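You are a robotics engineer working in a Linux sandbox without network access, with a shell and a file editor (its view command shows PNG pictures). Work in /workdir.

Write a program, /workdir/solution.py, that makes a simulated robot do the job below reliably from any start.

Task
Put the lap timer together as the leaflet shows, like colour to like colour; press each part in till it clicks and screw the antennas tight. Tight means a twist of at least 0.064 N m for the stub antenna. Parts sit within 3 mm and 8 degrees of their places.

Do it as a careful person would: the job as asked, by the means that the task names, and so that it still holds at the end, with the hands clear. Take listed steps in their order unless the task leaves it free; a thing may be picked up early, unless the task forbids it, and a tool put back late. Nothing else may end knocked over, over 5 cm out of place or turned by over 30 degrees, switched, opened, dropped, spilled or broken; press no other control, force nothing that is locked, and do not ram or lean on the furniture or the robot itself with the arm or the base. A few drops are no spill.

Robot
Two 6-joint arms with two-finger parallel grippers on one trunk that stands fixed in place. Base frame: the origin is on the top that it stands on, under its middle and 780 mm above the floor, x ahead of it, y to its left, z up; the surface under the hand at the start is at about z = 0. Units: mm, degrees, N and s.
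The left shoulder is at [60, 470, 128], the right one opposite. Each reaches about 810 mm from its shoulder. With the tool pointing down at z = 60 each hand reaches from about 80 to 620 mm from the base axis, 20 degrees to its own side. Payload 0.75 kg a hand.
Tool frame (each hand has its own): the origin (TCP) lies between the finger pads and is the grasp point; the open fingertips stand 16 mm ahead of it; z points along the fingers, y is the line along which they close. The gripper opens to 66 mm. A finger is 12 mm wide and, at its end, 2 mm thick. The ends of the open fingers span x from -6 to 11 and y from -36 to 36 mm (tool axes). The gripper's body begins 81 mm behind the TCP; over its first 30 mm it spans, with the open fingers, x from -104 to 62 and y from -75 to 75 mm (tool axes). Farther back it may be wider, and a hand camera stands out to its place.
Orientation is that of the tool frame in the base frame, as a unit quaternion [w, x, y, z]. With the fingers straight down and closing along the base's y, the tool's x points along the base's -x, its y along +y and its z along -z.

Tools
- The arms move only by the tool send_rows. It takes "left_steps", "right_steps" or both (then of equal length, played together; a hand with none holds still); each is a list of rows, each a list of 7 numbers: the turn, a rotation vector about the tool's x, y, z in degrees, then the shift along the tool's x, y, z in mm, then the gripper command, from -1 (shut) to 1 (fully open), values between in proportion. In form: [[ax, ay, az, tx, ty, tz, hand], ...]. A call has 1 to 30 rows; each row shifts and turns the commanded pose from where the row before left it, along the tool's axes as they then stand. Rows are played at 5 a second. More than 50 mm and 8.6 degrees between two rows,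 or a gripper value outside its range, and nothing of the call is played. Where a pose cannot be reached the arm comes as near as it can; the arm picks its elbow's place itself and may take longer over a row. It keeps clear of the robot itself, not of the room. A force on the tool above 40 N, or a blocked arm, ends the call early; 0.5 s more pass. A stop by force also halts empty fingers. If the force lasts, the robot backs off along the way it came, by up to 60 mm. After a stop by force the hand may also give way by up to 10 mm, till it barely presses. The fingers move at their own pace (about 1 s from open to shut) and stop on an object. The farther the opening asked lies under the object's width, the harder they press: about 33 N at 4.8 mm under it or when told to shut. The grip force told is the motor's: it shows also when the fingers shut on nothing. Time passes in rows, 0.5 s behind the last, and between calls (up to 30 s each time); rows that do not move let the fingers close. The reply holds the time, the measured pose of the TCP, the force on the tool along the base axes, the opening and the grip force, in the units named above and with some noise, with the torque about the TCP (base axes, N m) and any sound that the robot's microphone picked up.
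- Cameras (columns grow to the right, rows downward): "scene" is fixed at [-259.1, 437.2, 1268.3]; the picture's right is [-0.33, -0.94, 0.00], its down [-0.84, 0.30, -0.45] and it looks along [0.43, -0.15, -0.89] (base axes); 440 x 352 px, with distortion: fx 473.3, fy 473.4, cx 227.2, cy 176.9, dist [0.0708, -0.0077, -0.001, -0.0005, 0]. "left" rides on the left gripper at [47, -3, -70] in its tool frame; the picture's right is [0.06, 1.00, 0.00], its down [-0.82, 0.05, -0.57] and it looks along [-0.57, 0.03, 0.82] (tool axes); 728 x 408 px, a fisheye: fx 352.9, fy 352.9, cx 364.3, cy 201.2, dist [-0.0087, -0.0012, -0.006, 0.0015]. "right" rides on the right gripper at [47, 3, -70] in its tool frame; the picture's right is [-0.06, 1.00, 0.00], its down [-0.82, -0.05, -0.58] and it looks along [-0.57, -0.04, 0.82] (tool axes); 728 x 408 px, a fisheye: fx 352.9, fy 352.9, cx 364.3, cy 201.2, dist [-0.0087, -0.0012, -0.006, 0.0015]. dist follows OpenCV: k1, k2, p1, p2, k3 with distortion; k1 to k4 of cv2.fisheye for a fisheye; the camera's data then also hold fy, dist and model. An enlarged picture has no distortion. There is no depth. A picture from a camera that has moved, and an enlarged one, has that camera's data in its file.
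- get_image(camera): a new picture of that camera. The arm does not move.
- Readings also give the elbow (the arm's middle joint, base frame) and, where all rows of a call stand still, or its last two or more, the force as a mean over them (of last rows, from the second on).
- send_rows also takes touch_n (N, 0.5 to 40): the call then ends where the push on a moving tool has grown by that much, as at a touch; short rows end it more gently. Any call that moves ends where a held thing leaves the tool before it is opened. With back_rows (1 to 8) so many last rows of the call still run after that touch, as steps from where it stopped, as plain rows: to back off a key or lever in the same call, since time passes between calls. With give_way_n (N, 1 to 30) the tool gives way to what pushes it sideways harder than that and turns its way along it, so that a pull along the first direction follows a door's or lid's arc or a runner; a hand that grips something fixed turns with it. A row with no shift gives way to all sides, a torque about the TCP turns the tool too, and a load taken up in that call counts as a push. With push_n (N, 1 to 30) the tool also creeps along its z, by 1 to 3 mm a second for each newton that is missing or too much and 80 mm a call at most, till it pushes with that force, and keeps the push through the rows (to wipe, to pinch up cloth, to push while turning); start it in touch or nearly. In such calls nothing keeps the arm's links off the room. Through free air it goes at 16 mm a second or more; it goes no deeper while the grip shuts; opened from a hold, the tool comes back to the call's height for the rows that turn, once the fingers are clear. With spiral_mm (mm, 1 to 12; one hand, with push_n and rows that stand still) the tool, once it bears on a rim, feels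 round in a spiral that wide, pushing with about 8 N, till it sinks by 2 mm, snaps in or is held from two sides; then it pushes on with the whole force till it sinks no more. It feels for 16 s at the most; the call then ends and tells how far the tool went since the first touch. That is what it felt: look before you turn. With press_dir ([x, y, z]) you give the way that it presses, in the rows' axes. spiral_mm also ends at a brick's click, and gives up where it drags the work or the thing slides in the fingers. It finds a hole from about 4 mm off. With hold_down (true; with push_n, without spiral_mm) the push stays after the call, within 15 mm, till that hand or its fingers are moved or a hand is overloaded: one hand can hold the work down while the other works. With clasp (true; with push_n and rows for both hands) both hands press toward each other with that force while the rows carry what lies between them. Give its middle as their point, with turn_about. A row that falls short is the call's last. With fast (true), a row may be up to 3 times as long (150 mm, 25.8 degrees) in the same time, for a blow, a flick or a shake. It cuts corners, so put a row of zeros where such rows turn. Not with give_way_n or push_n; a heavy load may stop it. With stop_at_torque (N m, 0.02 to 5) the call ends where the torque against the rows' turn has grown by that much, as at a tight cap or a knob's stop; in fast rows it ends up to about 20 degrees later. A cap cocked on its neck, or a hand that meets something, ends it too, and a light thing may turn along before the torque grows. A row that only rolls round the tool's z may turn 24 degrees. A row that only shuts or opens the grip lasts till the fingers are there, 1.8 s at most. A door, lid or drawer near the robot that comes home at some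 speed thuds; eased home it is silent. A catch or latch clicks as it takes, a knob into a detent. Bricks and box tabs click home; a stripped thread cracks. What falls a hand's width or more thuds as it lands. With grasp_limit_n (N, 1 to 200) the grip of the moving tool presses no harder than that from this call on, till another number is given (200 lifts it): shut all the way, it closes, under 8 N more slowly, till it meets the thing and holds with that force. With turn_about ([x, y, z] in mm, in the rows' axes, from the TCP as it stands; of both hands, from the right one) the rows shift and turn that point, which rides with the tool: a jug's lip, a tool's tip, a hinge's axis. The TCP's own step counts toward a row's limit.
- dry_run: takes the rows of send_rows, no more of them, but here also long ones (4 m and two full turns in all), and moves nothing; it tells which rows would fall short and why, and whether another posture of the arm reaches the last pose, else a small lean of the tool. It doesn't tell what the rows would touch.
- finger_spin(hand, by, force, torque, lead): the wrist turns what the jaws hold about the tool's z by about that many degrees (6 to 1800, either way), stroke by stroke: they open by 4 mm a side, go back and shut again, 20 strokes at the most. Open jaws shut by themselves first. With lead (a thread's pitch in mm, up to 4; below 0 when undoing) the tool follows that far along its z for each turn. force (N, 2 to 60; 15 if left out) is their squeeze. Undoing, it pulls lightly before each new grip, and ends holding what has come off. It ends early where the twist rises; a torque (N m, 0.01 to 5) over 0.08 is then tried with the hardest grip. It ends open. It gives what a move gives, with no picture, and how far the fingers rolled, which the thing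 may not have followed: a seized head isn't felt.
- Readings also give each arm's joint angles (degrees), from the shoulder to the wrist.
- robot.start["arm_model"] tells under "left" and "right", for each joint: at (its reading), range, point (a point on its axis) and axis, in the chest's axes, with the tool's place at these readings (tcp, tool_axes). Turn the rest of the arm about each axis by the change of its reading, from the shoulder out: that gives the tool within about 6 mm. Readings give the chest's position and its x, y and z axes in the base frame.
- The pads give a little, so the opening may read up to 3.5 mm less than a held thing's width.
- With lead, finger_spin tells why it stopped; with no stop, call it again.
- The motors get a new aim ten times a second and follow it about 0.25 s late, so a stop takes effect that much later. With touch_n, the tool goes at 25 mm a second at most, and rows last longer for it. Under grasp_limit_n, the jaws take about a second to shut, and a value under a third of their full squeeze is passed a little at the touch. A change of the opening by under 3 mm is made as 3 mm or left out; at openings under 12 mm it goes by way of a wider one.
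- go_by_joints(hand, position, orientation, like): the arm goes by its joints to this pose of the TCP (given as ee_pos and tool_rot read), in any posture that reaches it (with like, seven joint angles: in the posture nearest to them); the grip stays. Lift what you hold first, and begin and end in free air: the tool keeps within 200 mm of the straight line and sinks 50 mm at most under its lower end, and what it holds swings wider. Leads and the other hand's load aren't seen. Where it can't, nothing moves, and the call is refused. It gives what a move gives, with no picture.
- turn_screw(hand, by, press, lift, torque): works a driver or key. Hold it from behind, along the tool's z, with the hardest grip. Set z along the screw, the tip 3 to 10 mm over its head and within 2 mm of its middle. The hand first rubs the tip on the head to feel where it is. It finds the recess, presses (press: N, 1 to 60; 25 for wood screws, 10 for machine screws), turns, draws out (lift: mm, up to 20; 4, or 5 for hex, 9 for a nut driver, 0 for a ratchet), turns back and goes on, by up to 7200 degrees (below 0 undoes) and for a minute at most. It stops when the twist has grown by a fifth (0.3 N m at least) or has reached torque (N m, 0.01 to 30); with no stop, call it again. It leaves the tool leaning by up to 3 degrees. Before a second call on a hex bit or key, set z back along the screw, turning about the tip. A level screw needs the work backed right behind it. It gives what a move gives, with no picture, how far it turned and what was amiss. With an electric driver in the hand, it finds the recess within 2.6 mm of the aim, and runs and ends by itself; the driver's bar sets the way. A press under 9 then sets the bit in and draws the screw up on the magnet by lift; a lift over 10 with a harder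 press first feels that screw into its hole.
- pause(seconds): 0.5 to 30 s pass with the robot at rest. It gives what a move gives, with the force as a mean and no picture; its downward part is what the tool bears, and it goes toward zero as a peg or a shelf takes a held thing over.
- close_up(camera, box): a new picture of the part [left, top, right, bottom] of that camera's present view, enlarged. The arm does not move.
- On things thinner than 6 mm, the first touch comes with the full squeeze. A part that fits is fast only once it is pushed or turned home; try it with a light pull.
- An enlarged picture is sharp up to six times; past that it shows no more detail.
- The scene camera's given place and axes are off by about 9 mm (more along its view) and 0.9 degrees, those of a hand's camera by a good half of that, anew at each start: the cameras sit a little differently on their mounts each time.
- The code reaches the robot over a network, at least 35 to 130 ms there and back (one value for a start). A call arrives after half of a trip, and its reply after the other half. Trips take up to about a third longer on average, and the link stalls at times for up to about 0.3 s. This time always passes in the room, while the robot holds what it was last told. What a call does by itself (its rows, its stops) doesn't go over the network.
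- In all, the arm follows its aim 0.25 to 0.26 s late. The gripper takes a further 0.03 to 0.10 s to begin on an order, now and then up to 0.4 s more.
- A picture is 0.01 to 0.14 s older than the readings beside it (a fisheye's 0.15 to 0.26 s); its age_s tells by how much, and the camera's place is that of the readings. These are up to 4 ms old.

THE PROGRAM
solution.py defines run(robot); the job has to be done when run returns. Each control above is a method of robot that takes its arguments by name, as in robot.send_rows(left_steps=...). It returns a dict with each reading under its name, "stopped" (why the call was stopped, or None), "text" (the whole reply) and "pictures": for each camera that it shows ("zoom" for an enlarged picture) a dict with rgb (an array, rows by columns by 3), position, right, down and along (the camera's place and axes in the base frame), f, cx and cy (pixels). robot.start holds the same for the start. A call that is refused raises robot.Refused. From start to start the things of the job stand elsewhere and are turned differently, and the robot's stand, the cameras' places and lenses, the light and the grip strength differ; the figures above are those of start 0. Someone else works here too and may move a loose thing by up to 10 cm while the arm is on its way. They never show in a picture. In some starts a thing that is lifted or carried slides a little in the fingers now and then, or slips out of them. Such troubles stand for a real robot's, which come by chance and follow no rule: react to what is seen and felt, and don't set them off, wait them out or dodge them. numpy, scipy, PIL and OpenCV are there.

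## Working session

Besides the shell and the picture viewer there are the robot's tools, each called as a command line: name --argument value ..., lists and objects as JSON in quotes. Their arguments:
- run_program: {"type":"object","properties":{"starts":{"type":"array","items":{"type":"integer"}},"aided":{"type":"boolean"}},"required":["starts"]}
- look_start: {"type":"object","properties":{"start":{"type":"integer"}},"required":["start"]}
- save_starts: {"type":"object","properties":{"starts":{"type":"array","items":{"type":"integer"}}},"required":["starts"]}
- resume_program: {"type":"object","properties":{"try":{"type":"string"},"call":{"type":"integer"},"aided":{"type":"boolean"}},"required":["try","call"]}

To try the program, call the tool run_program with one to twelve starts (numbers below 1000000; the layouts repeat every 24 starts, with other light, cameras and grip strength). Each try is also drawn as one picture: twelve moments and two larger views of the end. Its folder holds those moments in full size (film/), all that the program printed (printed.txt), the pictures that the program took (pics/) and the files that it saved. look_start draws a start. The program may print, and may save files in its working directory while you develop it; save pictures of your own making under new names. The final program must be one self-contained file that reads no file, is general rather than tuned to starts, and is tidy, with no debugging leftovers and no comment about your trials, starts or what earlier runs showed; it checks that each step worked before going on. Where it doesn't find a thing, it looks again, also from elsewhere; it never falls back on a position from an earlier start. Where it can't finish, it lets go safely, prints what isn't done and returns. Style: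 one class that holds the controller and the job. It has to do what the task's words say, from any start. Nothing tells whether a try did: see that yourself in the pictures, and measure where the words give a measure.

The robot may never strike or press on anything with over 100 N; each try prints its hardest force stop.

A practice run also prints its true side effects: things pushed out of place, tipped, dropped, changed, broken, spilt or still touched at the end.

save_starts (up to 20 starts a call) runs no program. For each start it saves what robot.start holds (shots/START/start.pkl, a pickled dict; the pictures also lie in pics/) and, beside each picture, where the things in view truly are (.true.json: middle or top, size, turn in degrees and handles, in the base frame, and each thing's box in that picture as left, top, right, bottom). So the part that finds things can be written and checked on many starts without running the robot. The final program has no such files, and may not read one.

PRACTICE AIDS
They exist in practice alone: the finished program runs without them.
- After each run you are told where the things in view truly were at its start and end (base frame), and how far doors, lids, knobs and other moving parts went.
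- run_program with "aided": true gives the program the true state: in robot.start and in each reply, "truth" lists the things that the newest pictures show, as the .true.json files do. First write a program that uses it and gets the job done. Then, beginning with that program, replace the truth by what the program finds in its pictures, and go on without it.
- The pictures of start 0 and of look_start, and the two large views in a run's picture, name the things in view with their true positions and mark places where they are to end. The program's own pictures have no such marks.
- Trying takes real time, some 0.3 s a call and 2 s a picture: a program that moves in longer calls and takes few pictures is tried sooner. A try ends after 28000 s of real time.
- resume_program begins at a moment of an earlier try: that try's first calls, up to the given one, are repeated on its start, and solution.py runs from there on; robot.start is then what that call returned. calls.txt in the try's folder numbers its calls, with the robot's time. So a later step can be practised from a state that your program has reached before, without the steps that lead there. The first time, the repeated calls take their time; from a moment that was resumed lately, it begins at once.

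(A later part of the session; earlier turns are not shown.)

```bash
cd /workdir/dev; wc -l *.py; cat p3_job.py
```

```text
    15 ana1.py
    20 arm.py
    48 cal.py
    41 cal_base.py
    21 cal_base2.py
    23 cal_f3.py
    22 cal_f4.py
    29 cal_fing.py
    37 cal_fing2.py
    24 cal_misc.py
    34 cal_rack.py
    64 ctl0.py
    64 dbg.py
    20 dbg0.py
    47 e1.py
    67 e2.py
    28 e3.py
    21 e4.py
     8 ed.py
   165 job0.py
    19 lib.py
    82 models.py
    19 off.py
    17 ortho.py
   318 p1_vision.py
   140 p2_models.py
   600 p3_job.py
    20 t.py
    12 t2.py
    15 t3.py
    10 t4.py
    13 t5.py
   229 vis.py
    27 x1.py
     2 x2.py
    35 x_head.py
  2356 total


# The job

JOINTS = [0, 1, 3, 4, 5, 6]
FRICTION = np.array([0.2, 0.45, 0.38, 0.15, 0.2, 0.2])
PARKED = frame((300, -420, 260)) @ DOWN
SURVEY = [frame(spot, (0, tilt, 0)) @ DOWN for spot, tilt in (((370, 400, 260), 10), ((220, 170, 250), 15),
                                                              ((350, 90, 260), 10), ((410, 130, 260), -15))]


class LapTimerJob:
    """Controls the left arm and does the job. A step that goes wrong raises RuntimeError and is tried again."""

    def __init__(self, robot):
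        self.robot, start = robot, robot.start
        self.arm = start["arm_model"]["left"]
        joints = np.array(self.arm["point"] + [self.arm["tcp"]])
        self.shoulder = joints[1] + start["chest position"]
        self.links = norm(np.diff(joints[[1, 3, 5, 7]], axis=0), axis=1)
        self.held, self.grip, self.slack, self.clicked = None, 1.0, np.zeros(6), False
        self.take_readings(start)
        self.nominal_mount = self.mount = inv(self.read) @ camera_pose(start["pictures"]["left"])
        self.lean, self.rise, self.levels, self.gain = np.zeros(3), 0.0, [], None

        self.base, self.rack, self.hood = timer_base(), parts_rack(), hood()
        self.antennas = [antenna(*post) for post in POSTS]
        self.parts = [*map(card, SLOTS), processor(), beeper(), *map(cell, HOLDERS), self.hood, *self.antennas]
        for part in self.parts:
            if part.cradle is not None:
                part.on, part.pose = self.rack, part.cradle
        self.hand = SimpleNamespace()
        foot = [(lathe(*self.shoulder[:2], [(r, 0), (r, top)], 8), "black", 0) for r, top in ((110, 20), (70, 130))]
        self.room = [thing("robot", foot + [(lathe(0, 0, [(70, 0), (70, 600)], 8), "grey", 0)], pose=frame())]

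    # The arm

    def take_readings(self, reply):
        self.reply, self.width = reply, reply["left_width"]
        self.read = self.reading("left")

    def reading(self, side):
        turn = Rotation.from_quat(np.roll(self.reply[side + "_tool_rot"], -1))
        return frame(self.reply[side + "_ee_pos"], turn.as_matrix())

    def bearing(self, pose):
        return np.degrees(np.arctan2(pose[1, 3] - self.shoulder[1], pose[0, 3] - self.shoulder[0]))

    def levelled(self, pose, sign=1):
        """A pose as read, corrected for the lean and height that the pictures showed; sign -1 is the way back."""
        lean = frame(turn=sign * apply(spin(self.bearing(pose)), self.lean))
        return frame(pose[:3, 3] + sign * self.rise * UP, (lean @ pose)[:3, :3])

    @property
    def tool(self):
        return self.levelled(self.read)

    def jacobian(self):
        chain, columns = frame(self.reply["chest position"]), []
        for j in JOINTS:
            axis, point = np.array(self.arm["axis"][j]), np.array(self.arm["point"][j])
            now = chain[:3, :3] @ axis
            columns.append(np.r_[np.radians(np.cross(now, self.read[:3, 3] - apply(chain, point))), now])
            turn = self.reply["left_joint angles"][j] - self.arm["at"][j]
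            chain = chain @ frame(point) @ frame(turn=axis * turn) @ frame(-point)
        return np.array(columns).T

    def line(self, start, goal, step):
        """Poses along a straight line, with the wrist turned the way that stays inside its range."""
        ends = [np.r_[p[:3, 3], plumb(-p[:3, 2]), wrap(heading(p @ DOWN) - self.bearing(p))] for p in (start, goal)]
        count = max(1, int(np.ceil(norm(ends[1][:3] - ends[0][:3]) / step)))
        while True:
            poses = np.array([frame(v[:3], v[3:6]) @ spin(v[6] + self.bearing(frame(v[:3]))) @ DOWN
                              for v in np.linspace(*ends, count + 1)])
            turn = np.degrees(Rotation.from_matrix((inv(poses[:-1]) @ poses[1:])[:, :3, :3]).magnitude()).max()
            if turn < 8.5:
                return poses
            count = int(count * turn / 8.5) + 1

    def rows(self, poses):
        steps = [twist(inv(a) @ b).tolist() for a, b in zip(poses, poses[1:])]
        return [step[3:] + step[:3] + [self.grip] for step in steps]

    def still(self, count):
        return [[0.0] * 6 + [self.grip]] * count

    def send(self, rows, **options):
        """Play rows; tells whether they all ran."""
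        for first in range(0, len(rows), 30):
            self.take_readings(self.robot.send_rows(left_steps=rows[first:first + 30], **options))
            self.clicked = self.clicked or "snap" in self.reply["text"]
            if self.reply["stopped"]:
                self.slack[:] = 0
                return False
        return True

    def move(self, goal, step=40, hold=1):
        """Go straight to a pose. On short ways each joint is sent on by as much as its friction holds it back."""
        start, goal, jacobian = self.read, self.levelled(goal, -1), self.jacobian()
        turns = np.linalg.solve(jacobian, gap(goal, start))
        short = np.abs(turns).max() < 8
        if short:
            way = np.sign(turns) * (np.abs(turns) * np.maximum(norm(jacobian[:3], axis=0), 0.6) > 0.15)
            turns = np.abs(way) * (turns + way * FRICTION - self.slack)
            change = jacobian @ turns
            goal = frame(start[:3, 3] + change[:3], (frame(turn=change[3:]) @ start)[:3, :3])
        ran = self.send(self.rows(self.line(start, goal, step)) + self.still(hold))
        self.check_grip()
        if not ran:
            raise RuntimeError(f"the arm was stopped: {self.reply['stopped']}")
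        if short:
            made = np.linalg.solve(jacobian, gap(self.read, start))
            self.slack = np.where(way * made > 0.08, way * FRICTION, self.slack + turns - made)
        else:
            self.slack = self.slack + np.linalg.solve(self.jacobian(), gap(goal, start))
        self.slack = np.clip(self.slack, -FRICTION, FRICTION)

    def set_grip(self, width, force=200):
        self.grip = float(np.clip(width / 33 - 1, -1, 1))
        self.send(self.still(3), grasp_limit_n=force)

    def check_grip(self):
        part = self.held
        if part and self.reply["stopped"]:
            self.send(self.still(4))
        if part and self.width < part.size - 6:
            self.lose(part)
            raise RuntimeError(f"the {part.name} slipped out of the fingers")

    def park_right_arm(self):
        start = self.reading("right")
        way = gap(PARKED, start)
        count = 1 + int(max(norm(way[:3]) / 45, norm(way[3:]) / 8))
        poses = [frame(start[:3, 3] + v[:3], (frame(turn=v[3:]) @ start)[:3, :3]) for v in np.linspace(0, way, count + 1)]
        self.take_readings(self.robot.send_rows(right_steps=self.rows(poses)[:30]))

    # What is where

    def pose_of(self, item):
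        if item.on is None:
            return item.pose
        carrier = self.tool if item.on is self.hand else item.on.pose
        return None if carrier is None else carrier @ item.pose

    def put(self, item, pose, on=None):
        item.on = on
        item.pose = pose if on is None else inv(self.tool if on is self.hand else on.pose) @ pose
        self.held = next((part for part in self.parts if part.on is self.hand), None)

    def lose(self, item):
        item.last_seen = self.pose_of(item)
        self.put(item, None)

    def load(self, holder):
        return [part for part in self.parts if part.on is holder]

    def whole(self, item):
        """The model of a thing together with the parts that it holds."""
        load = [solid for part in self.load(item) for solid in moved(part.model.solids, part.pose)]
        return shape(item.model.solids + load) if load else item.model

    def known(self, *but):
        items = [self.base, self.rack, *self.parts, *self.room]
        return [item for item in items if not any(item is other for other in but) and self.pose_of(item) is not None]

    # Keeping clear

    def posture(self, poses):
        """The elbow's and the wrist's place for tool poses, and a cost for nearing the ends of the joints' ranges."""
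        upper, fore, hand = self.links
        wrist = poses[:, :3, 3] - hand * poses[:, :3, 2]
        reach = wrist - self.shoulder
        span = norm(reach, axis=1)
        sink = angle(reach, UP) - np.degrees(np.arccos(np.clip((upper ** 2 + span ** 2 - fore ** 2) / (2 * upper * span), -1, 1)))
        radians = np.radians(sink)[:, None]
        elbow = self.shoulder + upper * (unit(reach * (1, 1, 0)) * np.sin(radians) + UP * np.cos(radians))
        bend = angle(wrist - elbow, poses[:, :3, 2])
        roll = angle(np.cross(wrist - elbow, poses[:, :3, 2]), poses[:, :3, 1])
        beyond = [span - upper - fore + 12, 3 * (sink - 75), 25 - bend, 3 * (bend - 118), 0.4 * (roll - 145),
                  0.5 * (205 - norm(wrist[:, :2], axis=1))]
        return elbow, wrist, (np.maximum(beyond, 0) ** 2).sum(0) + 2e-4 * roll ** 2

    def crowding(self, poses, width, room, load=(), but=()):
        """A cost for each tool pose: the arm, the hand or its load comes closer to something than room, or strains."""
        poses = np.array(poses)
        hand = hand_points(round(width))
        points = np.vstack([hand, np.reshape(load, (-1, 3))])
        elbow, wrist, cost = self.posture(poses)
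        points = np.einsum("nij,pj->npi", poses[:, :3, :3], points) + poses[:, None, :3, 3]
        points = np.concatenate([np.linspace(elbow, wrist, 6, axis=1), points], 1)
        margins = np.r_[90, [45] * 5, np.clip(-0.1 * hand[:, 2], 0, 8), np.zeros(len(load))] + room
        cost = cost + np.maximum(margins - 2 - points[..., 2], 0).max(1) ** 2
        for item in self.known(self.held, *but):
            own = apply(inv(self.pose_of(item)), points)
            doubt = 12 if item.name in ("leaflet", "wall") else 0
            low, high = item.model.points.min(0), item.model.points.max(0)
            pose_index, point_index = np.nonzero(np.maximum(low - own, own - high).max(2) < margins + doubt)
            sides = own[pose_index, point_index] @ item.model.planes[:, :3].T + item.model.planes[:, 3]
            distance = np.maximum.reduceat(sides, item.model.first, axis=1).min(1)
            intrusion = np.zeros(len(poses))
            np.maximum.at(intrusion, pose_index, margins[point_index] + doubt - distance)
            cost += intrusion ** 2
        return cost

    def burden(self):
        return apply(self.held.pose, wireframe(self.held.model)) if self.held else ()

    def travel(self, goal):
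        """Go up, across and down to a pose, by the lowest way that keeps clear of everything known."""
        def raised(pose, height):
            return lifted(pose, max(0.0, height - pose[2, 3]))

        start, width, load = self.tool, max(self.width, 33 * (self.grip + 1)), self.burden()
        middle = frame((270, 250, 0), (0, 0, heading(goal @ DOWN))) @ DOWN
        best = None
        for detour, height in product(([], [middle]), range(60, 261, 20)):
            stops = [raised(pose, height) for pose in (start, *detour, goal)]
            poses = np.vstack([self.line(a, b, 20) for a, b in zip(stops, stops[1:])])
            cost = self.crowding(poses, width, 18, load).max() + 0.1 * height + 30 * len(detour)
            if best is None or cost < best[0]:
                best = cost, stops
            if best[0] < 0.1 * height + 10:
                break
        for stop in best[1] + [goal]:
            if norm(gap(stop, self.tool)) > 4:
                self.move(stop, hold=stop is goal)
        self.recall_level()

    # Seeing

    def look(self, box=NEAR):
        picture = self.robot.close_up(camera="left", box=box)["pictures"]["zoom"]
        if self.gain is None:
            self.gain = white_balance(picture["rgb"])
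        view = make_view(picture, self.gain)
        self.read = camera_pose(picture) @ inv(self.nominal_mount)
        view.camera, view.fingers = self.tool @ self.mount, shape(finger_solids(self.width))
        return view

    def calibrate_mount(self):
        """Find out how the camera sits on the hand, from the fingers in its picture."""
        view, spread = self.look(), np.diag(np.square([5, 5, 5, 0.3, 0.3, 0.3]))
        tries = [fit(view, view.fingers, inv(self.nominal_mount @ frame((0, 0, depth))), spread, search=70)
                 for depth in range(-12, 13, 4)]
        found = fit(view, view.fingers, max(tries, key=lambda t: t.score).pose, spread)
        self.mount = inv(found.pose)
        return found.score > 0.75

    def backdrop(self, view, item):
        others = self.known(item, *self.load(item))
        return [(view.fingers, inv(self.mount))] + [(o.model, inv(view.camera) @ self.pose_of(o)) for o in others]

    def recall_level(self):
        """Take the lean and height last seen from about here; gives how many degrees that may be off."""
        if not self.levels:
            return 4.0
        spot, self.lean, self.rise = min(reversed(self.levels), key=lambda level: norm(level[0] - self.read[:3, 3]) // 60)
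        return 0.4 + 0.008 * norm(spot - self.read[:3, 3])

    def level_spread(self, pose, doubt, deviations):
        hand = leeway(pose, frame(self.tool[:3, 3]), doubt * np.array([0, 0, 2, 1, 1, 0]))
        return hand + leeway(pose, pose, deviations)

    def locate(self, view, holder, search, least=0.45):
        """Refresh the pose of the base or the rack. They stand level, so this also levels the arm's readings."""
        spread = self.level_spread(holder.pose, self.recall_level(), (15, 15, 0.1, 0.05, 0.05, 5))
        view.camera = self.tool @ self.mount
        found = fit(view, self.whole(holder), inv(view.camera) @ holder.pose, spread, self.backdrop(view, holder), search)
        if found.score < least or found.count < 40:
            return False
        self.lean = self.lean - apply(spin(-self.bearing(self.read)), plumb((view.camera @ found.pose)[:3, 2]))
        self.rise -= (self.tool @ self.mount @ found.pose)[2, 3]
        self.levels.append((self.read[:3, 3], self.lean, self.rise))
        view.camera = self.tool @ self.mount
        seen = view.camera @ found.pose
        holder.pose = frame((*seen[:2, 3], 0), (0, 0, heading(seen)))
        return True

    def guesses(self, view, item):
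        """Poses that would put a thing's key patch on a patch of that colour that nothing known accounts for."""
        keys = [item.key] if item.key else []
        keys += [(part.key[0], apply(part.pose, part.key[1]), part.key[2]) for part in self.load(item)]
        eye, others = view.camera[:3, 3], self.known(item, *self.load(item))
< truncated lines 322-335 >
...t, span in item.rests for yaw in range(0, span, 12)]
                spots = [apply(pose, point) for pose in poses]
                yield [frame(eye + way * (spot[2] - eye[2]) / way[2] - spot) @ pose for pose, spot in zip(poses, spots)]

    def seek(self, view, item):
        """Search a whole picture for a thing; gives the best score and pose."""
        def refine(pose, others, spans):
            spread = leeway(pose, frame(pose[:3, 3]), (8, 8, 4, 3, 3, 6))
            return fit(view, model, inv(view.camera) @ pose, spread, others, spans=spans)

        model, backdrop, best = self.whole(item), self.backdrop(view, item), (0.0, None)
        for poses in self.guesses(view, item):
            rough = [refine(pose, backdrop[:1], (int(view.f / 25), 4)) for pose in poses]
            for found in sorted(rough, key=lambda f: -f.score * f.count ** 0.5)[:2]:
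                found = refine(view.camera @ found.pose, backdrop, (12, 8, 5, 3, 2, 2))
                pose = view.camera @ found.pose
                score = found.score * min(1.0, found.count / (0.6 * len(outline(view, model, found.pose, ()).points) + 10))
                if item.last_seen is not None:
                    score -= min(0.1, 0.001 * norm(pose[:3, 3] - item.last_seen[:3, 3]))
                if score > best[0]:
                    best = score, pose
            if best[0] > 0.7 and self.load(item):
                break
        return best

    def spot(self, view, item, least=0.6):
        score, pose = self.seek(view, item)
        if score < least:
            return False
        self.put(item, pose)
        if item is self.base or item is self.rack:
            item.pose = frame((*pose[:2, 3], 0), (0, 0, heading(pose)))
            self.locate(view, item, 30)
        return True

    def add_pale_face(self, views, item, pale, wood, xs, ys, yaws):
        """Place a wall or the leaflet where its probe points best fall on pale and on wooden parts of the pictures."""
        probes, signs = np.array(pale + wood, float), np.r_[np.ones(len(pale)), -np.ones(len(wood))]
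        spots, maps, scores = np.array(list(product(xs, ys, [0]))), [paleness(view) for view in views], []
        for yaw in yaws:
            points = spots[:, None] + apply(spin(yaw), probes)
            scores.append(sum(sample(image, project(view, apply(inv(view.camera), points)), cv2.BORDER_CONSTANT) @ signs
                              for view, image in zip(views, maps)))
        turn, spot = np.unravel_index(np.argmax(scores), np.shape(scores))
        item.pose = frame(spots[spot], (0, 0, yaws[turn]))
        self.room.append(item)

    def map_room(self, views):
        offsets, along = (5, 12, 25), range(-300, 301, 30)
        face, desk = [(0, y, z) for y in along for z in offsets], [(-x, y, 0) for y in along for x in offsets]
        self.add_pale_face(views, wall(), face, desk, [350], range(580, 900, 3), range(86, 95))
        face = [(0.506 * z, y, z) for y in np.linspace(-205, 205, 11) for z in (3, 9, 30)]
        desk = [(-x, y, 0) for y in np.linspace(-205, 205, 11) for x in (4, 10, 18)]
        for side, z, offset in product((-1, 1), (4, 25, 50), (5, 14)):
            face.append((0.506 * z, side * (210 - offset), z))
            desk.append((0.506 * z, side * (210 + offset), z))
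        self.add_pale_face(views, leaflet(), face, desk, range(340, 600, 5), range(0, 480, 8), range(-24, 25, 2))

    def overview(self):
        """A wide picture, levelled on the base and the rack where it shows them."""
        view = self.look(WIDE)
        for holder in (self.base, self.rack):
            if holder.pose is None:
                self.spot(view, holder)
            else:
                self.locate(view, holder, 25, 0.6)
        return view

    def survey(self):
        views, calibrated = [], False
        for pose in SURVEY:
            self.move(pose)
            calibrated = calibrated or self.calibrate_mount()
            views.append(self.overview())
        self.map_room(views)
        for part in self.parts:
            if part.pose is None:
                score, pose = max((self.seek(view, part) for view in views), key=lambda result: result[0])
                if score > 0.55:
                    self.put(part, pose)

    def find(self, item):
        """Look for a thing around the place where it was last seen, then all over the desk."""
        last = item.last_seen
        places = [] if last is None else [(*last[:2, 3], yaw) for yaw in (0, 70, -70)]
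        places += [(x, y, 0) for x, y in ((300, 290), (200, 160), (300, 30), (450, 60), (400, 230), (300, 460), (190, 300))]
        if not self.held:
            self.grip = 1.0
        for x, y, yaw in places:
            poses = [backed(frame((x, y, 0), (a, b, 0)) @ spin(yaw + turn) @ DOWN, 200)
                     for a, b, turn in product((0, -15, 15, 30), (0, -15, 15, -30, 30), (0, -35))]
            slant = [0.01 * angle(pose[:3, 2], -UP) ** 2 for pose in poses]
            self.travel(poses[np.argmin(self.crowding(poses, 66, 18, self.burden()) + slant)])
            view = self.overview()
            if item.pose is not None or self.spot(view, item):
                return
        raise RuntimeError(f"the {item.name} was not found")

    # Taking and fitting parts

    def choose_grip(self, part):
        """The grip that best suits both the place where a part lies and the place where it goes."""
        def best(pose, grip, jaws, width, but):
            tools = [pose @ turn @ jaws for turn in part.turns]
            tools = [tool for tool in tools if tool[2, 2] < -0.6]
            if not tools:
                return np.inf, None
            costs = self.crowding(tools, width, 5, but=but) + 0.3 * self.crowding([backed(t, 45) for t in tools], width, 5, but=but)
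            costs += [0.03 * angle(tool[:3, 2], -UP) ** 2 + 60 * sum(norm(gap(tool, old)) < 15 for old in part.tried)
                      for tool in tools]
            return costs.min(), tools[costs.argmin()]

        pose, choices = self.pose_of(part), []
        for grip in part.grips:
            opening = min(66, part.opening + 2 * abs(grip.shift))
            pick, tool = best(pose, grip, grip.open, opening, [part])
            place, _ = best(self.base.pose @ part.seat, grip, grip.shut, part.size + 5, [part])
            if tool is not None:
                choices.append(SimpleNamespace(cost=pick + place + grip.cost, tool=inv(pose) @ tool, opening=opening,
                                               shut=inv(pose) @ tool @ inv(grip.open) @ grip.shut))
        if not choices:
            raise RuntimeError(f"the {part.name} lies so that it cannot be gripped")
        return min(choices, key=lambda choice: choice.cost)

    def sight(self, part, search):
        """Take a close look at a part that is about to be picked up."""
        view, deviations = self.look(), (10, 10, 4, 4, 4, 8)
        if part.on is not None:
            if not self.locate(view, part.on, search):
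                self.lose(part.on)
                raise RuntimeError(f"the {part.on.name} is not where it was")
            deviations, search = (1.5, 1.5, 1, 0.7, 0.7, 2), 0
        pose = self.pose_of(part)
        spread = leeway(pose, frame(apply(pose, part.key[1])), deviations)
        found = fit(view, part.model, inv(view.camera) @ pose, spread, self.backdrop(view, part), search)
        if found.score < 0.5:
            self.lose(part)
            raise RuntimeError(f"the {part.name} is not where it was")
        self.put(part, view.camera @ found.pose, part.on)

    def pick(self, part):
        grip = self.choose_grip(part)
        self.grip = grip.opening / 33 - 1
        self.travel(backed(self.pose_of(part) @ grip.tool, 55 if part.on else 85))
        if part.on is None:
            self.lose(part)
            if not self.spot(self.look(), part, 0.55):
                raise RuntimeError(f"the {part.name} is not where it was")
            grip = self.choose_grip(part)
            self.grip = grip.opening / 33 - 1
            self.travel(backed(part.pose @ grip.tool, 55))
        self.sight(part, 70)
        for back in (24, 5, 0, 0, 0):
            self.move(backed(self.pose_of(part) @ grip.tool, back), 12)
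            if back != 5:
                self.sight(part, 20)
            miss = norm(gap(self.pose_of(part) @ grip.tool, self.tool)[:3])
            if back == 0 and miss < 1.2:
                break
        part.tried.append(self.pose_of(part) @ grip.tool)
        if miss > 3.5:
            raise RuntimeError(f"the hand did not get to the {part.name}")
        self.set_grip(0)
        if abs(self.width + 1.3 - part.size) > 3:
            self.set_grip(grip.opening)
            raise RuntimeError(f"the fingers missed the {part.name}")
        self.put(part, self.tool @ inv(grip.shut), self.hand)
        self.move(lifted(self.tool, 25), 8, 0)

    def check_hold(self, view, search):
        """Measure how the part sits in the fingers."""
        part = self.held
        spread = leeway(part.pose, frame((0, 0, 9)), (2, 0.7, 2, 1.5, 5, 2))
        found = fit(view, part.model, inv(self.mount) @ part.pose, spread, self.backdrop(view, part), search)
        if found.score > 0.4:
            part.pose = self.mount @ found.pose

    def gauge(self, holder, place, search):
        """Look at the held part and its place together; gives the part's offset from that place."""
        part = self.held
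        view = self.look(WIDE if part is self.hood else NEAR)
        self.check_hold(view, search // 2)
        if not self.locate(view, holder, search, 0.4):
            self.lose(holder)
            raise RuntimeError(f"the {holder.name} is not where it was")
        self.check_hold(view, 0)
        return self.pose_of(part)[:3, 3] - (holder.pose @ place)[:3, 3]

    def line_up(self, holder, place, entry):
        """Bring the held part to just above its place; gives that place, turned as the part will sit in it."""
        part = self.held
        places = [place @ turn for turn in part.turns]
        tools = [holder.pose @ p @ inv(part.pose) for p in places]
        costs = self.crowding(tools, part.size + 5, 5) + [0.03 * angle(tool[:3, 2], -UP) ** 2 for tool in tools]
        place = places[costs.argmin()]

        def goal(height):
            return lifted(holder.pose @ place @ inv(part.pose), entry + height)

        self.travel(goal(30))
        self.gauge(holder, place, 50)
        for height in (12, 4, 2, 2, 2, 2):
            self.move(goal(height), 10)
            miss = self.gauge(holder, place, 0)
            if miss[2] < entry + 3 and norm(miss[:2]) < 0.7:
                break
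        return place

    def push(self, force, **options):
        self.send(self.still(10), push_n=force, press_dir=(-UP @ self.tool[:3, :3]).tolist(), **options)
        self.check_grip()

    def let_go(self, on, pose, part=None):
        part = part or self.held
        self.put(part, pose, on)
        self.set_grip(part.size + 6)
        self.move(backed(self.tool, 20), 8, 0)
        self.move(backed(self.tool, 30))

    def press_in(self, part):
        place = self.line_up(self.base, part.seat, part.entry)
        self.clicked = False
        self.push(part.push, spiral_mm=3)
        if not self.clicked and self.gauge(self.base, place, 15)[2] < part.entry - 2:
            self.push(30)
        if not self.clicked:
            self.move(lifted(self.tool, part.entry + 10), 5)
            raise RuntimeError(f"the {part.name} did not click")
        self.gauge(self.base, place, 15)
        self.let_go(self.base, self.base.pose @ place)
        self.sight(part, 20)

    def roll(self, degrees, step, **options):
        """Turn the hand about its own axis; gives how far it turned."""
        count, before = int(abs(degrees) / step) + 1, self.reply["left_joint angles"][6]
        self.send([[0.0, 0.0, degrees / count, 0.0, 0.0, 0.0, self.grip]] * count, **options)
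        return before - self.reply["left_joint angles"][6]

    def stroke(self, part, span, step, force, torque):
        """Take a new grip on an antenna and turn it; gives how far, and whether the twist rose to the torque."""
        self.set_grip(part.size + 9)
        self.roll(self.reply["left_joint angles"][6] - span / 2, 23)
        self.set_grip(0, force)
        if abs(self.width + 1 - part.size) > 4:
            self.set_grip(part.opening)
            self.lose(part)
            raise RuntimeError("the antenna left its post")
        turned = self.roll(span, step, stop_at_torque=torque)
        return turned, "torque" in (self.reply["stopped"] or "")

    def screw_on(self, part):
        place = self.line_up(self.base, part.seat, part.entry)
        self.move(lifted(self.base.pose @ place @ inv(part.pose), part.entry - 3.5), 3)
        sunk = self.gauge(self.base, place, 0)[2] < part.entry - 2
        self.push(4) if sunk else self.push(8, spiral_mm=2)
        miss = self.gauge(self.base, place, 10)
        if miss[2] > part.entry - 2 or norm(miss[:2]) > 2:
            self.move(lifted(self.tool, 15), 5)
            raise RuntimeError("the antenna missed its post")
        first = [[*(-8 * part.pose[:3, 2]).tolist(), 0.0, 0.0, 0.0, self.grip]] * 10
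        self.send(first, turn_about=part.pose[:3, 3].tolist(), stop_at_torque=0.06)
        self.put(part, lifted(self.base.pose @ place, 2.5), self.base)
        self.set_grip(part.size + 9)
        self.roll(self.reply["left_joint angles"][6], 23)
        self.sight(part, 20)
        self.move(self.base.pose @ frame(part.pose[:3, 3], (0, 0, heading(self.tool @ DOWN) - heading(self.base.pose)))
                  @ part.grips[0].shut, 5)
        total, stiff = 80, False
        while not stiff and total < 2000:
            turned, stiff = self.stroke(part, 220, 12, 18, 0.05)
            total += turned
        tight = self.stroke(part, 40, 2, 28, 0.09)[1]
        print("antenna", total, stiff, tight)
        self.set_grip(part.size + 9)
        self.let_go(self.base, self.base.pose @ place, part)
        self.sight(part, 20)

    def install(self, part):
        for holder in (self.base, part.on):
            if holder is not None and holder is not self.hand and holder.pose is None:
                self.find(holder)
        if part.pose is None:
            self.find(part)
        if self.held is not part:
            self.pick(part)
        if part.name == "antenna":
            self.screw_on(part)
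        else:
            self.press_in(part)

    def run(self):
        self.park_right_arm()
        self.survey()
        for part in self.parts:
            for _ in range(5):
                try:
                    self.install(part)
                    break
                except RuntimeError as trouble:
                    print(f"Trouble: {trouble}.")
                    if not self.held:
                        self.move(lifted(self.tool, 40), 12)
            else:
                return
```

```bash
cd /workdir/dev; cat p1_vision.py
```

```text
"""Puts the lap timer together with the left arm, guided by its hand camera.

Every thing is described by a few convex solids. Their outlines are fitted to the edges in the hand camera's
pictures, which gives the fingers, the part and its place in one and the same picture, whatever the arm's own errors.
"""
from functools import lru_cache
from itertools import product
from types import SimpleNamespace

import cv2
import numpy as np
from numpy.linalg import inv, norm
from scipy.spatial import ConvexHull
from scipy.spatial.transform import Rotation

COLOURS = dict(red=(165, 40, 38), yellow=(195, 155, 35), green=(50, 130, 60), blue=(42, 72, 150),
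               white=(190, 185, 180), grey=(105, 105, 106), board=(36, 48, 38), black=(30, 28, 27),
               hole=(22, 20, 18), gold=(165, 125, 50), wood=(140, 116, 88), rack=(122, 94, 58),
               silver=(165, 152, 138), pcb=(36, 92, 54), purple=(112, 55, 150), orange=(175, 72, 28),
               cream=(160, 152, 142), brass=(85, 62, 25))
OPPONENT = np.array([[0.35, 0.35, 0.35], [0.71, -0.71, 0.0], [0.41, 0.41, -0.82]], np.float32)
NEAR, WIDE = [174, 0, 554, 380], [64, 0, 664, 408]
DOWN = np.diag([-1.0, 1.0, -1.0, 1.0])
UP = np.array([0.0, 0.0, 1.0])


# Geometry

def frame(position=(0, 0, 0), turn=(0, 0, 0)):
    """A 4 x 4 pose from a position and a rotation vector in degrees or a rotation matrix."""
    pose = np.eye(4)
    turn = np.asarray(turn, float)
    pose[:3, :3] = turn if turn.ndim == 2 else Rotation.from_rotvec(turn, degrees=True).as_matrix()
    pose[:3, 3] = position
    return pose


def twist(pose):
    """Position and rotation vector (degrees) of a pose, as six numbers."""
    return np.r_[pose[:3, 3], Rotation.from_matrix(pose[:3, :3]).as_rotvec(degrees=True)]


def apply(pose, points):
    return np.asarray(points, float) @ pose[:3, :3].T + pose[:3, 3]


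def unit(vectors):
    return vectors / (norm(vectors, axis=-1, keepdims=True) + 1e-12)


def angle(first, second):
    return np.degrees(np.arccos(np.clip((unit(first) * unit(second)).sum(-1), -1, 1)))


def wrap(degrees):
    return (degrees + 180) % 360 - 180


def spin(degrees):
    return frame(turn=(0, 0, degrees))


def lifted(pose, height):
    return frame((0, 0, height)) @ pose


def backed(pose, distance):
    return pose @ frame((0, 0, -distance))


def gap(goal, pose):
    """The shift and the turn, in base axes, from one pose to another."""
    return np.r_[goal[:3, 3] - pose[:3, 3], twist(goal @ inv(pose))[3:]]


def plumb(axis):
    """The shortest turn, as a rotation vector in degrees, from straight up to an axis."""
    return unit(np.cross(UP, axis)) * angle(UP, axis)


def heading(pose):
    """The turn about the vertical that is left when a pose's z is set upright."""
    return twist(frame(turn=-plumb(pose[:3, 2])) @ pose)[5]


def leeway(pose, pivot, deviations):
    """Covariance, in a pose's own axes, of shifts along and turns about the axes of a pivot pose."""
    pivot = inv(pose) @ pivot
    axes = pivot[:3, :3]
    lever = np.block([[axes, np.radians(np.cross(pivot[:3, 3], axes.T)).T], [np.zeros((3, 3)), axes]]) * deviations
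    return lever @ lever.T


def block(x, y, size_x, size_y, bottom, top, corner=0.0, bevel=0.0):
    """Corner points of an upright box with rounded corners and a bevelled top."""
    angles = np.radians([0, 30, 60, 90] if corner > 2 else [0, 90] if corner else [45])
    levels = [(bottom, 0), (top - bevel, 0), (top, bevel)] if bevel else [(bottom, 0), (top, 0)]
    return np.array([(x + i * (size_x / 2 - corner - inset + corner * np.cos(a)),
                      y + j * (size_y / 2 - corner - inset + corner * np.sin(a)), z)
                     for z, inset in levels for i in (-1, 1) for j in (-1, 1) for a in angles])


def lathe(x, y, profile, sides=24):
    """Points of an upright round body, from (radius, height) pairs."""
    angles = np.arange(sides) * 2 * np.pi / sides
    return np.array([(x + r * np.cos(a), y + r * np.sin(a), z) for r, z in profile for a in angles])


def moved(solids, pose):
    return [(apply(pose, points), colour, weight) for points, colour, weight in solids]


def shape(solids):
    """Edges and planes of convex solids, each given as (points, colour, weight of its outline in a fit)."""
    ends, normals, owner, planes, first, count = [], [], [], [], [], 0
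    for index, (points, _, _) in enumerate(solids):
        hull = ConvexHull(points)
        faces = hull.equations
        for face, (corners, neighbours) in enumerate(zip(hull.simplices, hull.neighbors)):
            for k, other in enumerate(neighbours):
                if other > face and faces[face, :3] @ faces[other, :3] < 0.9999:
                    ends.append((count + corners[k - 1], count + corners[k - 2]))
                    normals.append((faces[face, :3], faces[other, :3]))
                    owner.append(index)
        first.append(len(planes))
        planes.extend(np.unique(faces.round(5), axis=0))
        count += len(points)
    return SimpleNamespace(solids=solids, points=np.vstack([s[0] for s in solids]), ends=np.array(ends),
                           normals=np.array(normals), owner=np.array(owner), planes=np.array(planes, np.float32),
                           first=np.array(first), colours=np.array([COLOURS[s[1]] for s in solids], float),
                           weights=np.array([s[2] for s in solids], float))


def wireframe(model, pitch=9.0):
    """Points along a model's edges, about a pitch apart."""
    points = np.vstack([np.linspace(a, b, 2 + int(norm(b - a) / pitch)) for a, b in model.points[model.ends]])
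    return points[np.unique((points / 4).round(), axis=0, return_index=True)[1]]


def cast(model, pose, rays):
    """Distance to the first solid along each camera ray, and which solid that is."""
    back = inv(pose)
    slope = (rays @ back[:3, :3].T).astype(np.float32) @ model.planes[:, :3].T
    slope[np.abs(slope) < 1e-9] = 1e-9
    depth = -(model.planes[:, :3] @ back[:3, 3] + model.planes[:, 3]).astype(np.float32) / slope
    enter = np.maximum.reduceat(np.where(slope < 0, depth, -1e9), model.first, axis=1)
    leave = np.minimum.reduceat(np.where(slope > 0, depth, 1e9), model.first, axis=1)
    enter = np.where((enter < leave) & (enter > 0), enter, np.inf)
    return enter.min(1), enter.argmin(1)


# Pictures

def camera_pose(picture):
    axes = Rotation.from_matrix(np.array([picture[k] for k in ("right", "down", "along")]).T).as_matrix()
    return frame(picture["position"], axes)


def white_balance(rgb):
    """The gain for each colour channel that gives the desk, the warmer of the bright areas, its usual colour."""
    pixels = rgb.reshape(-1, 3).astype(float)
    pixels = pixels[pixels.sum(1) > 0.7 * np.percentile(pixels.sum(1), 70)]
    warmth = np.clip((pixels[:, 0] - pixels[:, 2]) / pixels.sum(1) * 700 + 50, 0, 255).astype(np.uint8)
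    return COLOURS["wood"] / np.median(pixels[warmth > cv2.threshold(warmth, 0, 1, cv2.THRESH_OTSU)[0]], axis=0)


def make_view(picture, gain):
    """An undistorted picture, ready for fitting."""
    rgb = cv2.GaussianBlur((picture["rgb"] * gain).astype(np.float32), (0, 0), 0.8)
    return SimpleNamespace(tones=rgb @ OPPONENT.T, hsv=cv2.cvtColor(rgb, cv2.COLOR_RGB2HSV), f=picture["f"],
                           centre=np.array([picture["cx"], picture["cy"]]), size=np.array(rgb.shape[1::-1]))


def project(view, points):
    return points[..., :2] / np.maximum(points[..., 2:], 1.0) * view.f + view.centre


def rays_of(view, pixels):
    flat = (np.asarray(pixels, float) - view.centre) / view.f
    return unit(np.concatenate([flat, np.ones_like(flat[..., :1])], -1))


def sample(image, pixels, border=cv2.BORDER_REPLICATE):
    pixels = pixels.astype(np.float32)
    return cv2.remap(image, pixels[..., 0], pixels[..., 1], cv2.INTER_LINEAR, borderMode=border)


def blobs(view, colour):
    """Middles and areas, in pixels, of the patches of a colour."""
    hue, saturation, value = cv2.split(view.hsv)
    if colour == "black":
        mask = value < 52
    else:
        wanted = cv2.cvtColor(np.float32([[COLOURS[colour]]]), cv2.COLOR_RGB2HSV)[0, 0, 0]
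        width, least = (11, 0.58) if wanted < 70 else (26, 0.3)
        mask = (np.abs(wrap(hue - wanted)) < width) & (saturation > least) & (value > 55)
    mask = cv2.morphologyEx(mask.astype(np.uint8), cv2.MORPH_OPEN if colour == "black" else cv2.MORPH_CLOSE, np.ones((5, 5)))
    _, _, stats, middles = cv2.connectedComponentsWithStats(mask)
    return middles[1:], stats[1:, cv2.CC_STAT_AREA]


def paleness(view):
    """A picture that is 1 on paper and paint, -1 on wood and 0 on anything dark."""
    _, saturation, value = cv2.split(view.hsv)
    return np.clip((0.27 - saturation) * 15, -1, 1) * (value > 60)


def outline(view, model, pose, others, count=500):
    """Visible points of a model's outlines, with their direction and the change of colour across them."""
    eye = inv(pose)[:3, 3]
    a, b = model.points[model.ends[:, 0]], model.points[model.ends[:, 1]]
    facing = np.einsum("eki,ei->ek", model.normals, eye - a) > 0
    pa, pb = apply(pose, a), apply(pose, b)
    ua, ub = project(view, pa), project(view, pb)
    keep = (facing[:, 0] != facing[:, 1]) & (model.weights[model.owner] > 0) & (pa[:, 2] > 15) & (pb[:, 2] > 15)
    keep &= (np.maximum(ua, ub) > 0).all(1) & (np.minimum(ua, ub) < view.size).all(1)
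    length = np.where(keep, np.minimum(norm(ub - ua, axis=1), 800), 0)
    total = np.cumsum(length)
    marks = np.arange(1.0, total[-1], max(2.0, total[-1] / (2 * count)))
    edge = np.searchsorted(total, marks)
    part = ((total[edge] - marks) / length[edge])[:, None]
    points = a[edge] * (1 - part) + b[edge] * part
    pixels = project(view, apply(pose, points))
    out = unit(ub - ua)[edge] @ np.array([[0, 1], [-1, 0]])
    towards = project(view, apply(pose, points + 0.1 * model.normals[edge].sum(1))) - pixels
    out *= np.sign((out * towards).sum(1))[:, None]
    inside = ((pixels > 3) & (pixels < view.size - 4)).all(1)
    edge, points, pixels, out = (v[inside] for v in (edge, points, pixels, out))
    rays = rays_of(view, np.vstack([pixels - 1.2 * out, pixels + 2.0 * out]))
    depth, solid = cast(model, pose, rays)
    colour = np.where(np.isfinite(depth)[:, None], model.colours[solid], COLOURS["wood"])
    own = np.where(np.isfinite(depth), solid, -1)
    for other, other_pose in others:
        other_depth, other_solid = cast(other, other_pose, rays)
        nearer = other_depth < depth
        depth[nearer], colour[nearer], own[nearer] = other_depth[nearer], other.colours[other_solid[nearer]], -1
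    n, solid = len(edge), model.owner[edge]
    step = (colour[n:] - colour[:n]) @ OPPONENT.T
    seen = (own[:n] == solid) & (norm(step, axis=1) > 18) & (depth[n:] > norm(points - eye, axis=1) - 2.5)
    return SimpleNamespace(points=points[seen], out=out[seen], step=step[seen], solid=solid[seen], edge=edge[seen],
                           weight=model.weights[solid[seen]])


def response(change, step):
    """How well changes of colour agree with the expected steps: about 1 for a full match."""
    size = norm(step, axis=1)[:, None]
    along = np.einsum("nki,ni->nk", change, step) / size
    aside = np.sqrt(np.maximum((change ** 2).sum(2) - along ** 2, 0))
    return (along - 0.5 * aside) / (0.3 * size)


def match(view, marks, pixels, span):
    """For each outline point, the offset to the best edge within span pixels, and its strength."""
    offsets = np.arange(-span - 2, span + 3)
    profile = sample(view.tones, pixels[:, None] + offsets[:, None] * marks.out[:, None])
    strength = response(profile[:, 2:] - profile[:, :-2], marks.step)
    left, mid, right = strength[:, :-2], strength[:, 1:-1], strength[:, 2:]
    peaks = np.where((mid >= left) & (mid > right), np.clip(mid, 0, 1.5), 0)
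    best = (np.sqrt(peaks) * np.exp(-0.5 * (offsets[2:-2] / span) ** 2)).argmax(1)
    rows = np.arange(len(best))
    left, mid, right, peak = (v[rows, best] for v in (left, mid, right, peaks))
    fine = np.clip(0.5 * (left - right) / np.minimum(left - 2 * mid + right, -1e-6), -0.5, 0.5)
    return offsets[2:-2][best] + fine, np.clip((peak - 0.15) / 0.35, 0, 1)


def best_shift(view, marks, pixels, span):
    """The shift in the picture that lays an outline best on the picture's edges."""
    stride = max(1, len(pixels) // 200)
    pixels, out, step = pixels[::stride], marks.out[::stride], marks.step[::stride]
    pitch = max(2.0, span / 20)
    line = np.arange(-span, span + 1, pitch)
    shifts = np.stack(np.meshgrid(line, line), -1).reshape(-1, 2)
    soft = cv2.GaussianBlur(view.tones, (0, 0), 0.5 * pitch)
    spots = pixels[:, None] + shifts
    change = sample(soft, spots + pitch * out[:, None]) - sample(soft, spots - pitch * out[:, None])
    score = np.clip(response(change, step), 0, 1.5).mean(0)
    return shifts[(score * (1 - 0.1 * (shifts ** 2).sum(1) / span ** 2)).argmax()]


def slopes(view, pose, points):
    """Pixel motion of model points for a shift (mm) and a turn (degrees) in the model's own axes."""
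    seen = apply(pose, points)
    lens = np.zeros((len(points), 2, 3))
    lens[:, 0, 0] = lens[:, 1, 1] = view.f / seen[:, 2]
    lens[:, :, 2] = -view.f * seen[:, :2] / seen[:, 2:] ** 2
    lens = lens @ pose[:3, :3]
    return np.concatenate([lens, np.radians(np.cross(points[:, None], lens))], 2)


def fit(view, model, guess, spread, others=(), search=0, spans=(12, 8, 5, 3, 2, 2)):
    """Fit a model's pose in the camera to the picture's edges.

    spread is the covariance of the guess in the model's own axes, others are (model, pose) pairs that hide it or
    lie behind it, and search is how many pixels the guess may be off. The score is the matched share of the outline.
    """
    prior, pose = inv(spread), guess
    for turn, span in enumerate(((search,) if search else ()) + tuple(spans)):
        if turn < 3 or turn == len(spans) - 2:
            marks = outline(view, model, pose, others)
        if len(marks.points) < 15:
            return SimpleNamespace(pose=guess, score=0.0, count=0)
        pixels = project(view, apply(pose, marks.points))
        if search and turn == 0:
            offset = marks.out @ best_shift(view, marks, pixels, span)
            strength, span = np.ones(len(offset)), 1e3
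        else:
            offset, strength = match(view, marks, pixels, span)
        goal = (pixels * marks.out).sum(1) + offset
        for _ in range(3):
            miss = goal - (project(view, apply(pose, marks.points)) * marks.out).sum(1)
            rows = np.einsum("ni,nij->nj", marks.out, slopes(view, pose, marks.points))
            noise = 1.5 + 0.5 * min(span, 12)
            weight = marks.weight * strength / (1 + (miss / (0.3 * span)) ** 2) / noise ** 2
            change = np.linalg.solve(rows.T @ (rows * weight[:, None]) + prior,
                                     rows.T @ (weight * miss) - prior @ twist(inv(guess) @ pose))
            pose = pose @ frame(change[:3], change[3:])
    score = np.average(strength * (np.abs(miss) < 1.5), weights=marks.weight)
    return SimpleNamespace(pose=pose, score=score, count=len(miss))
```

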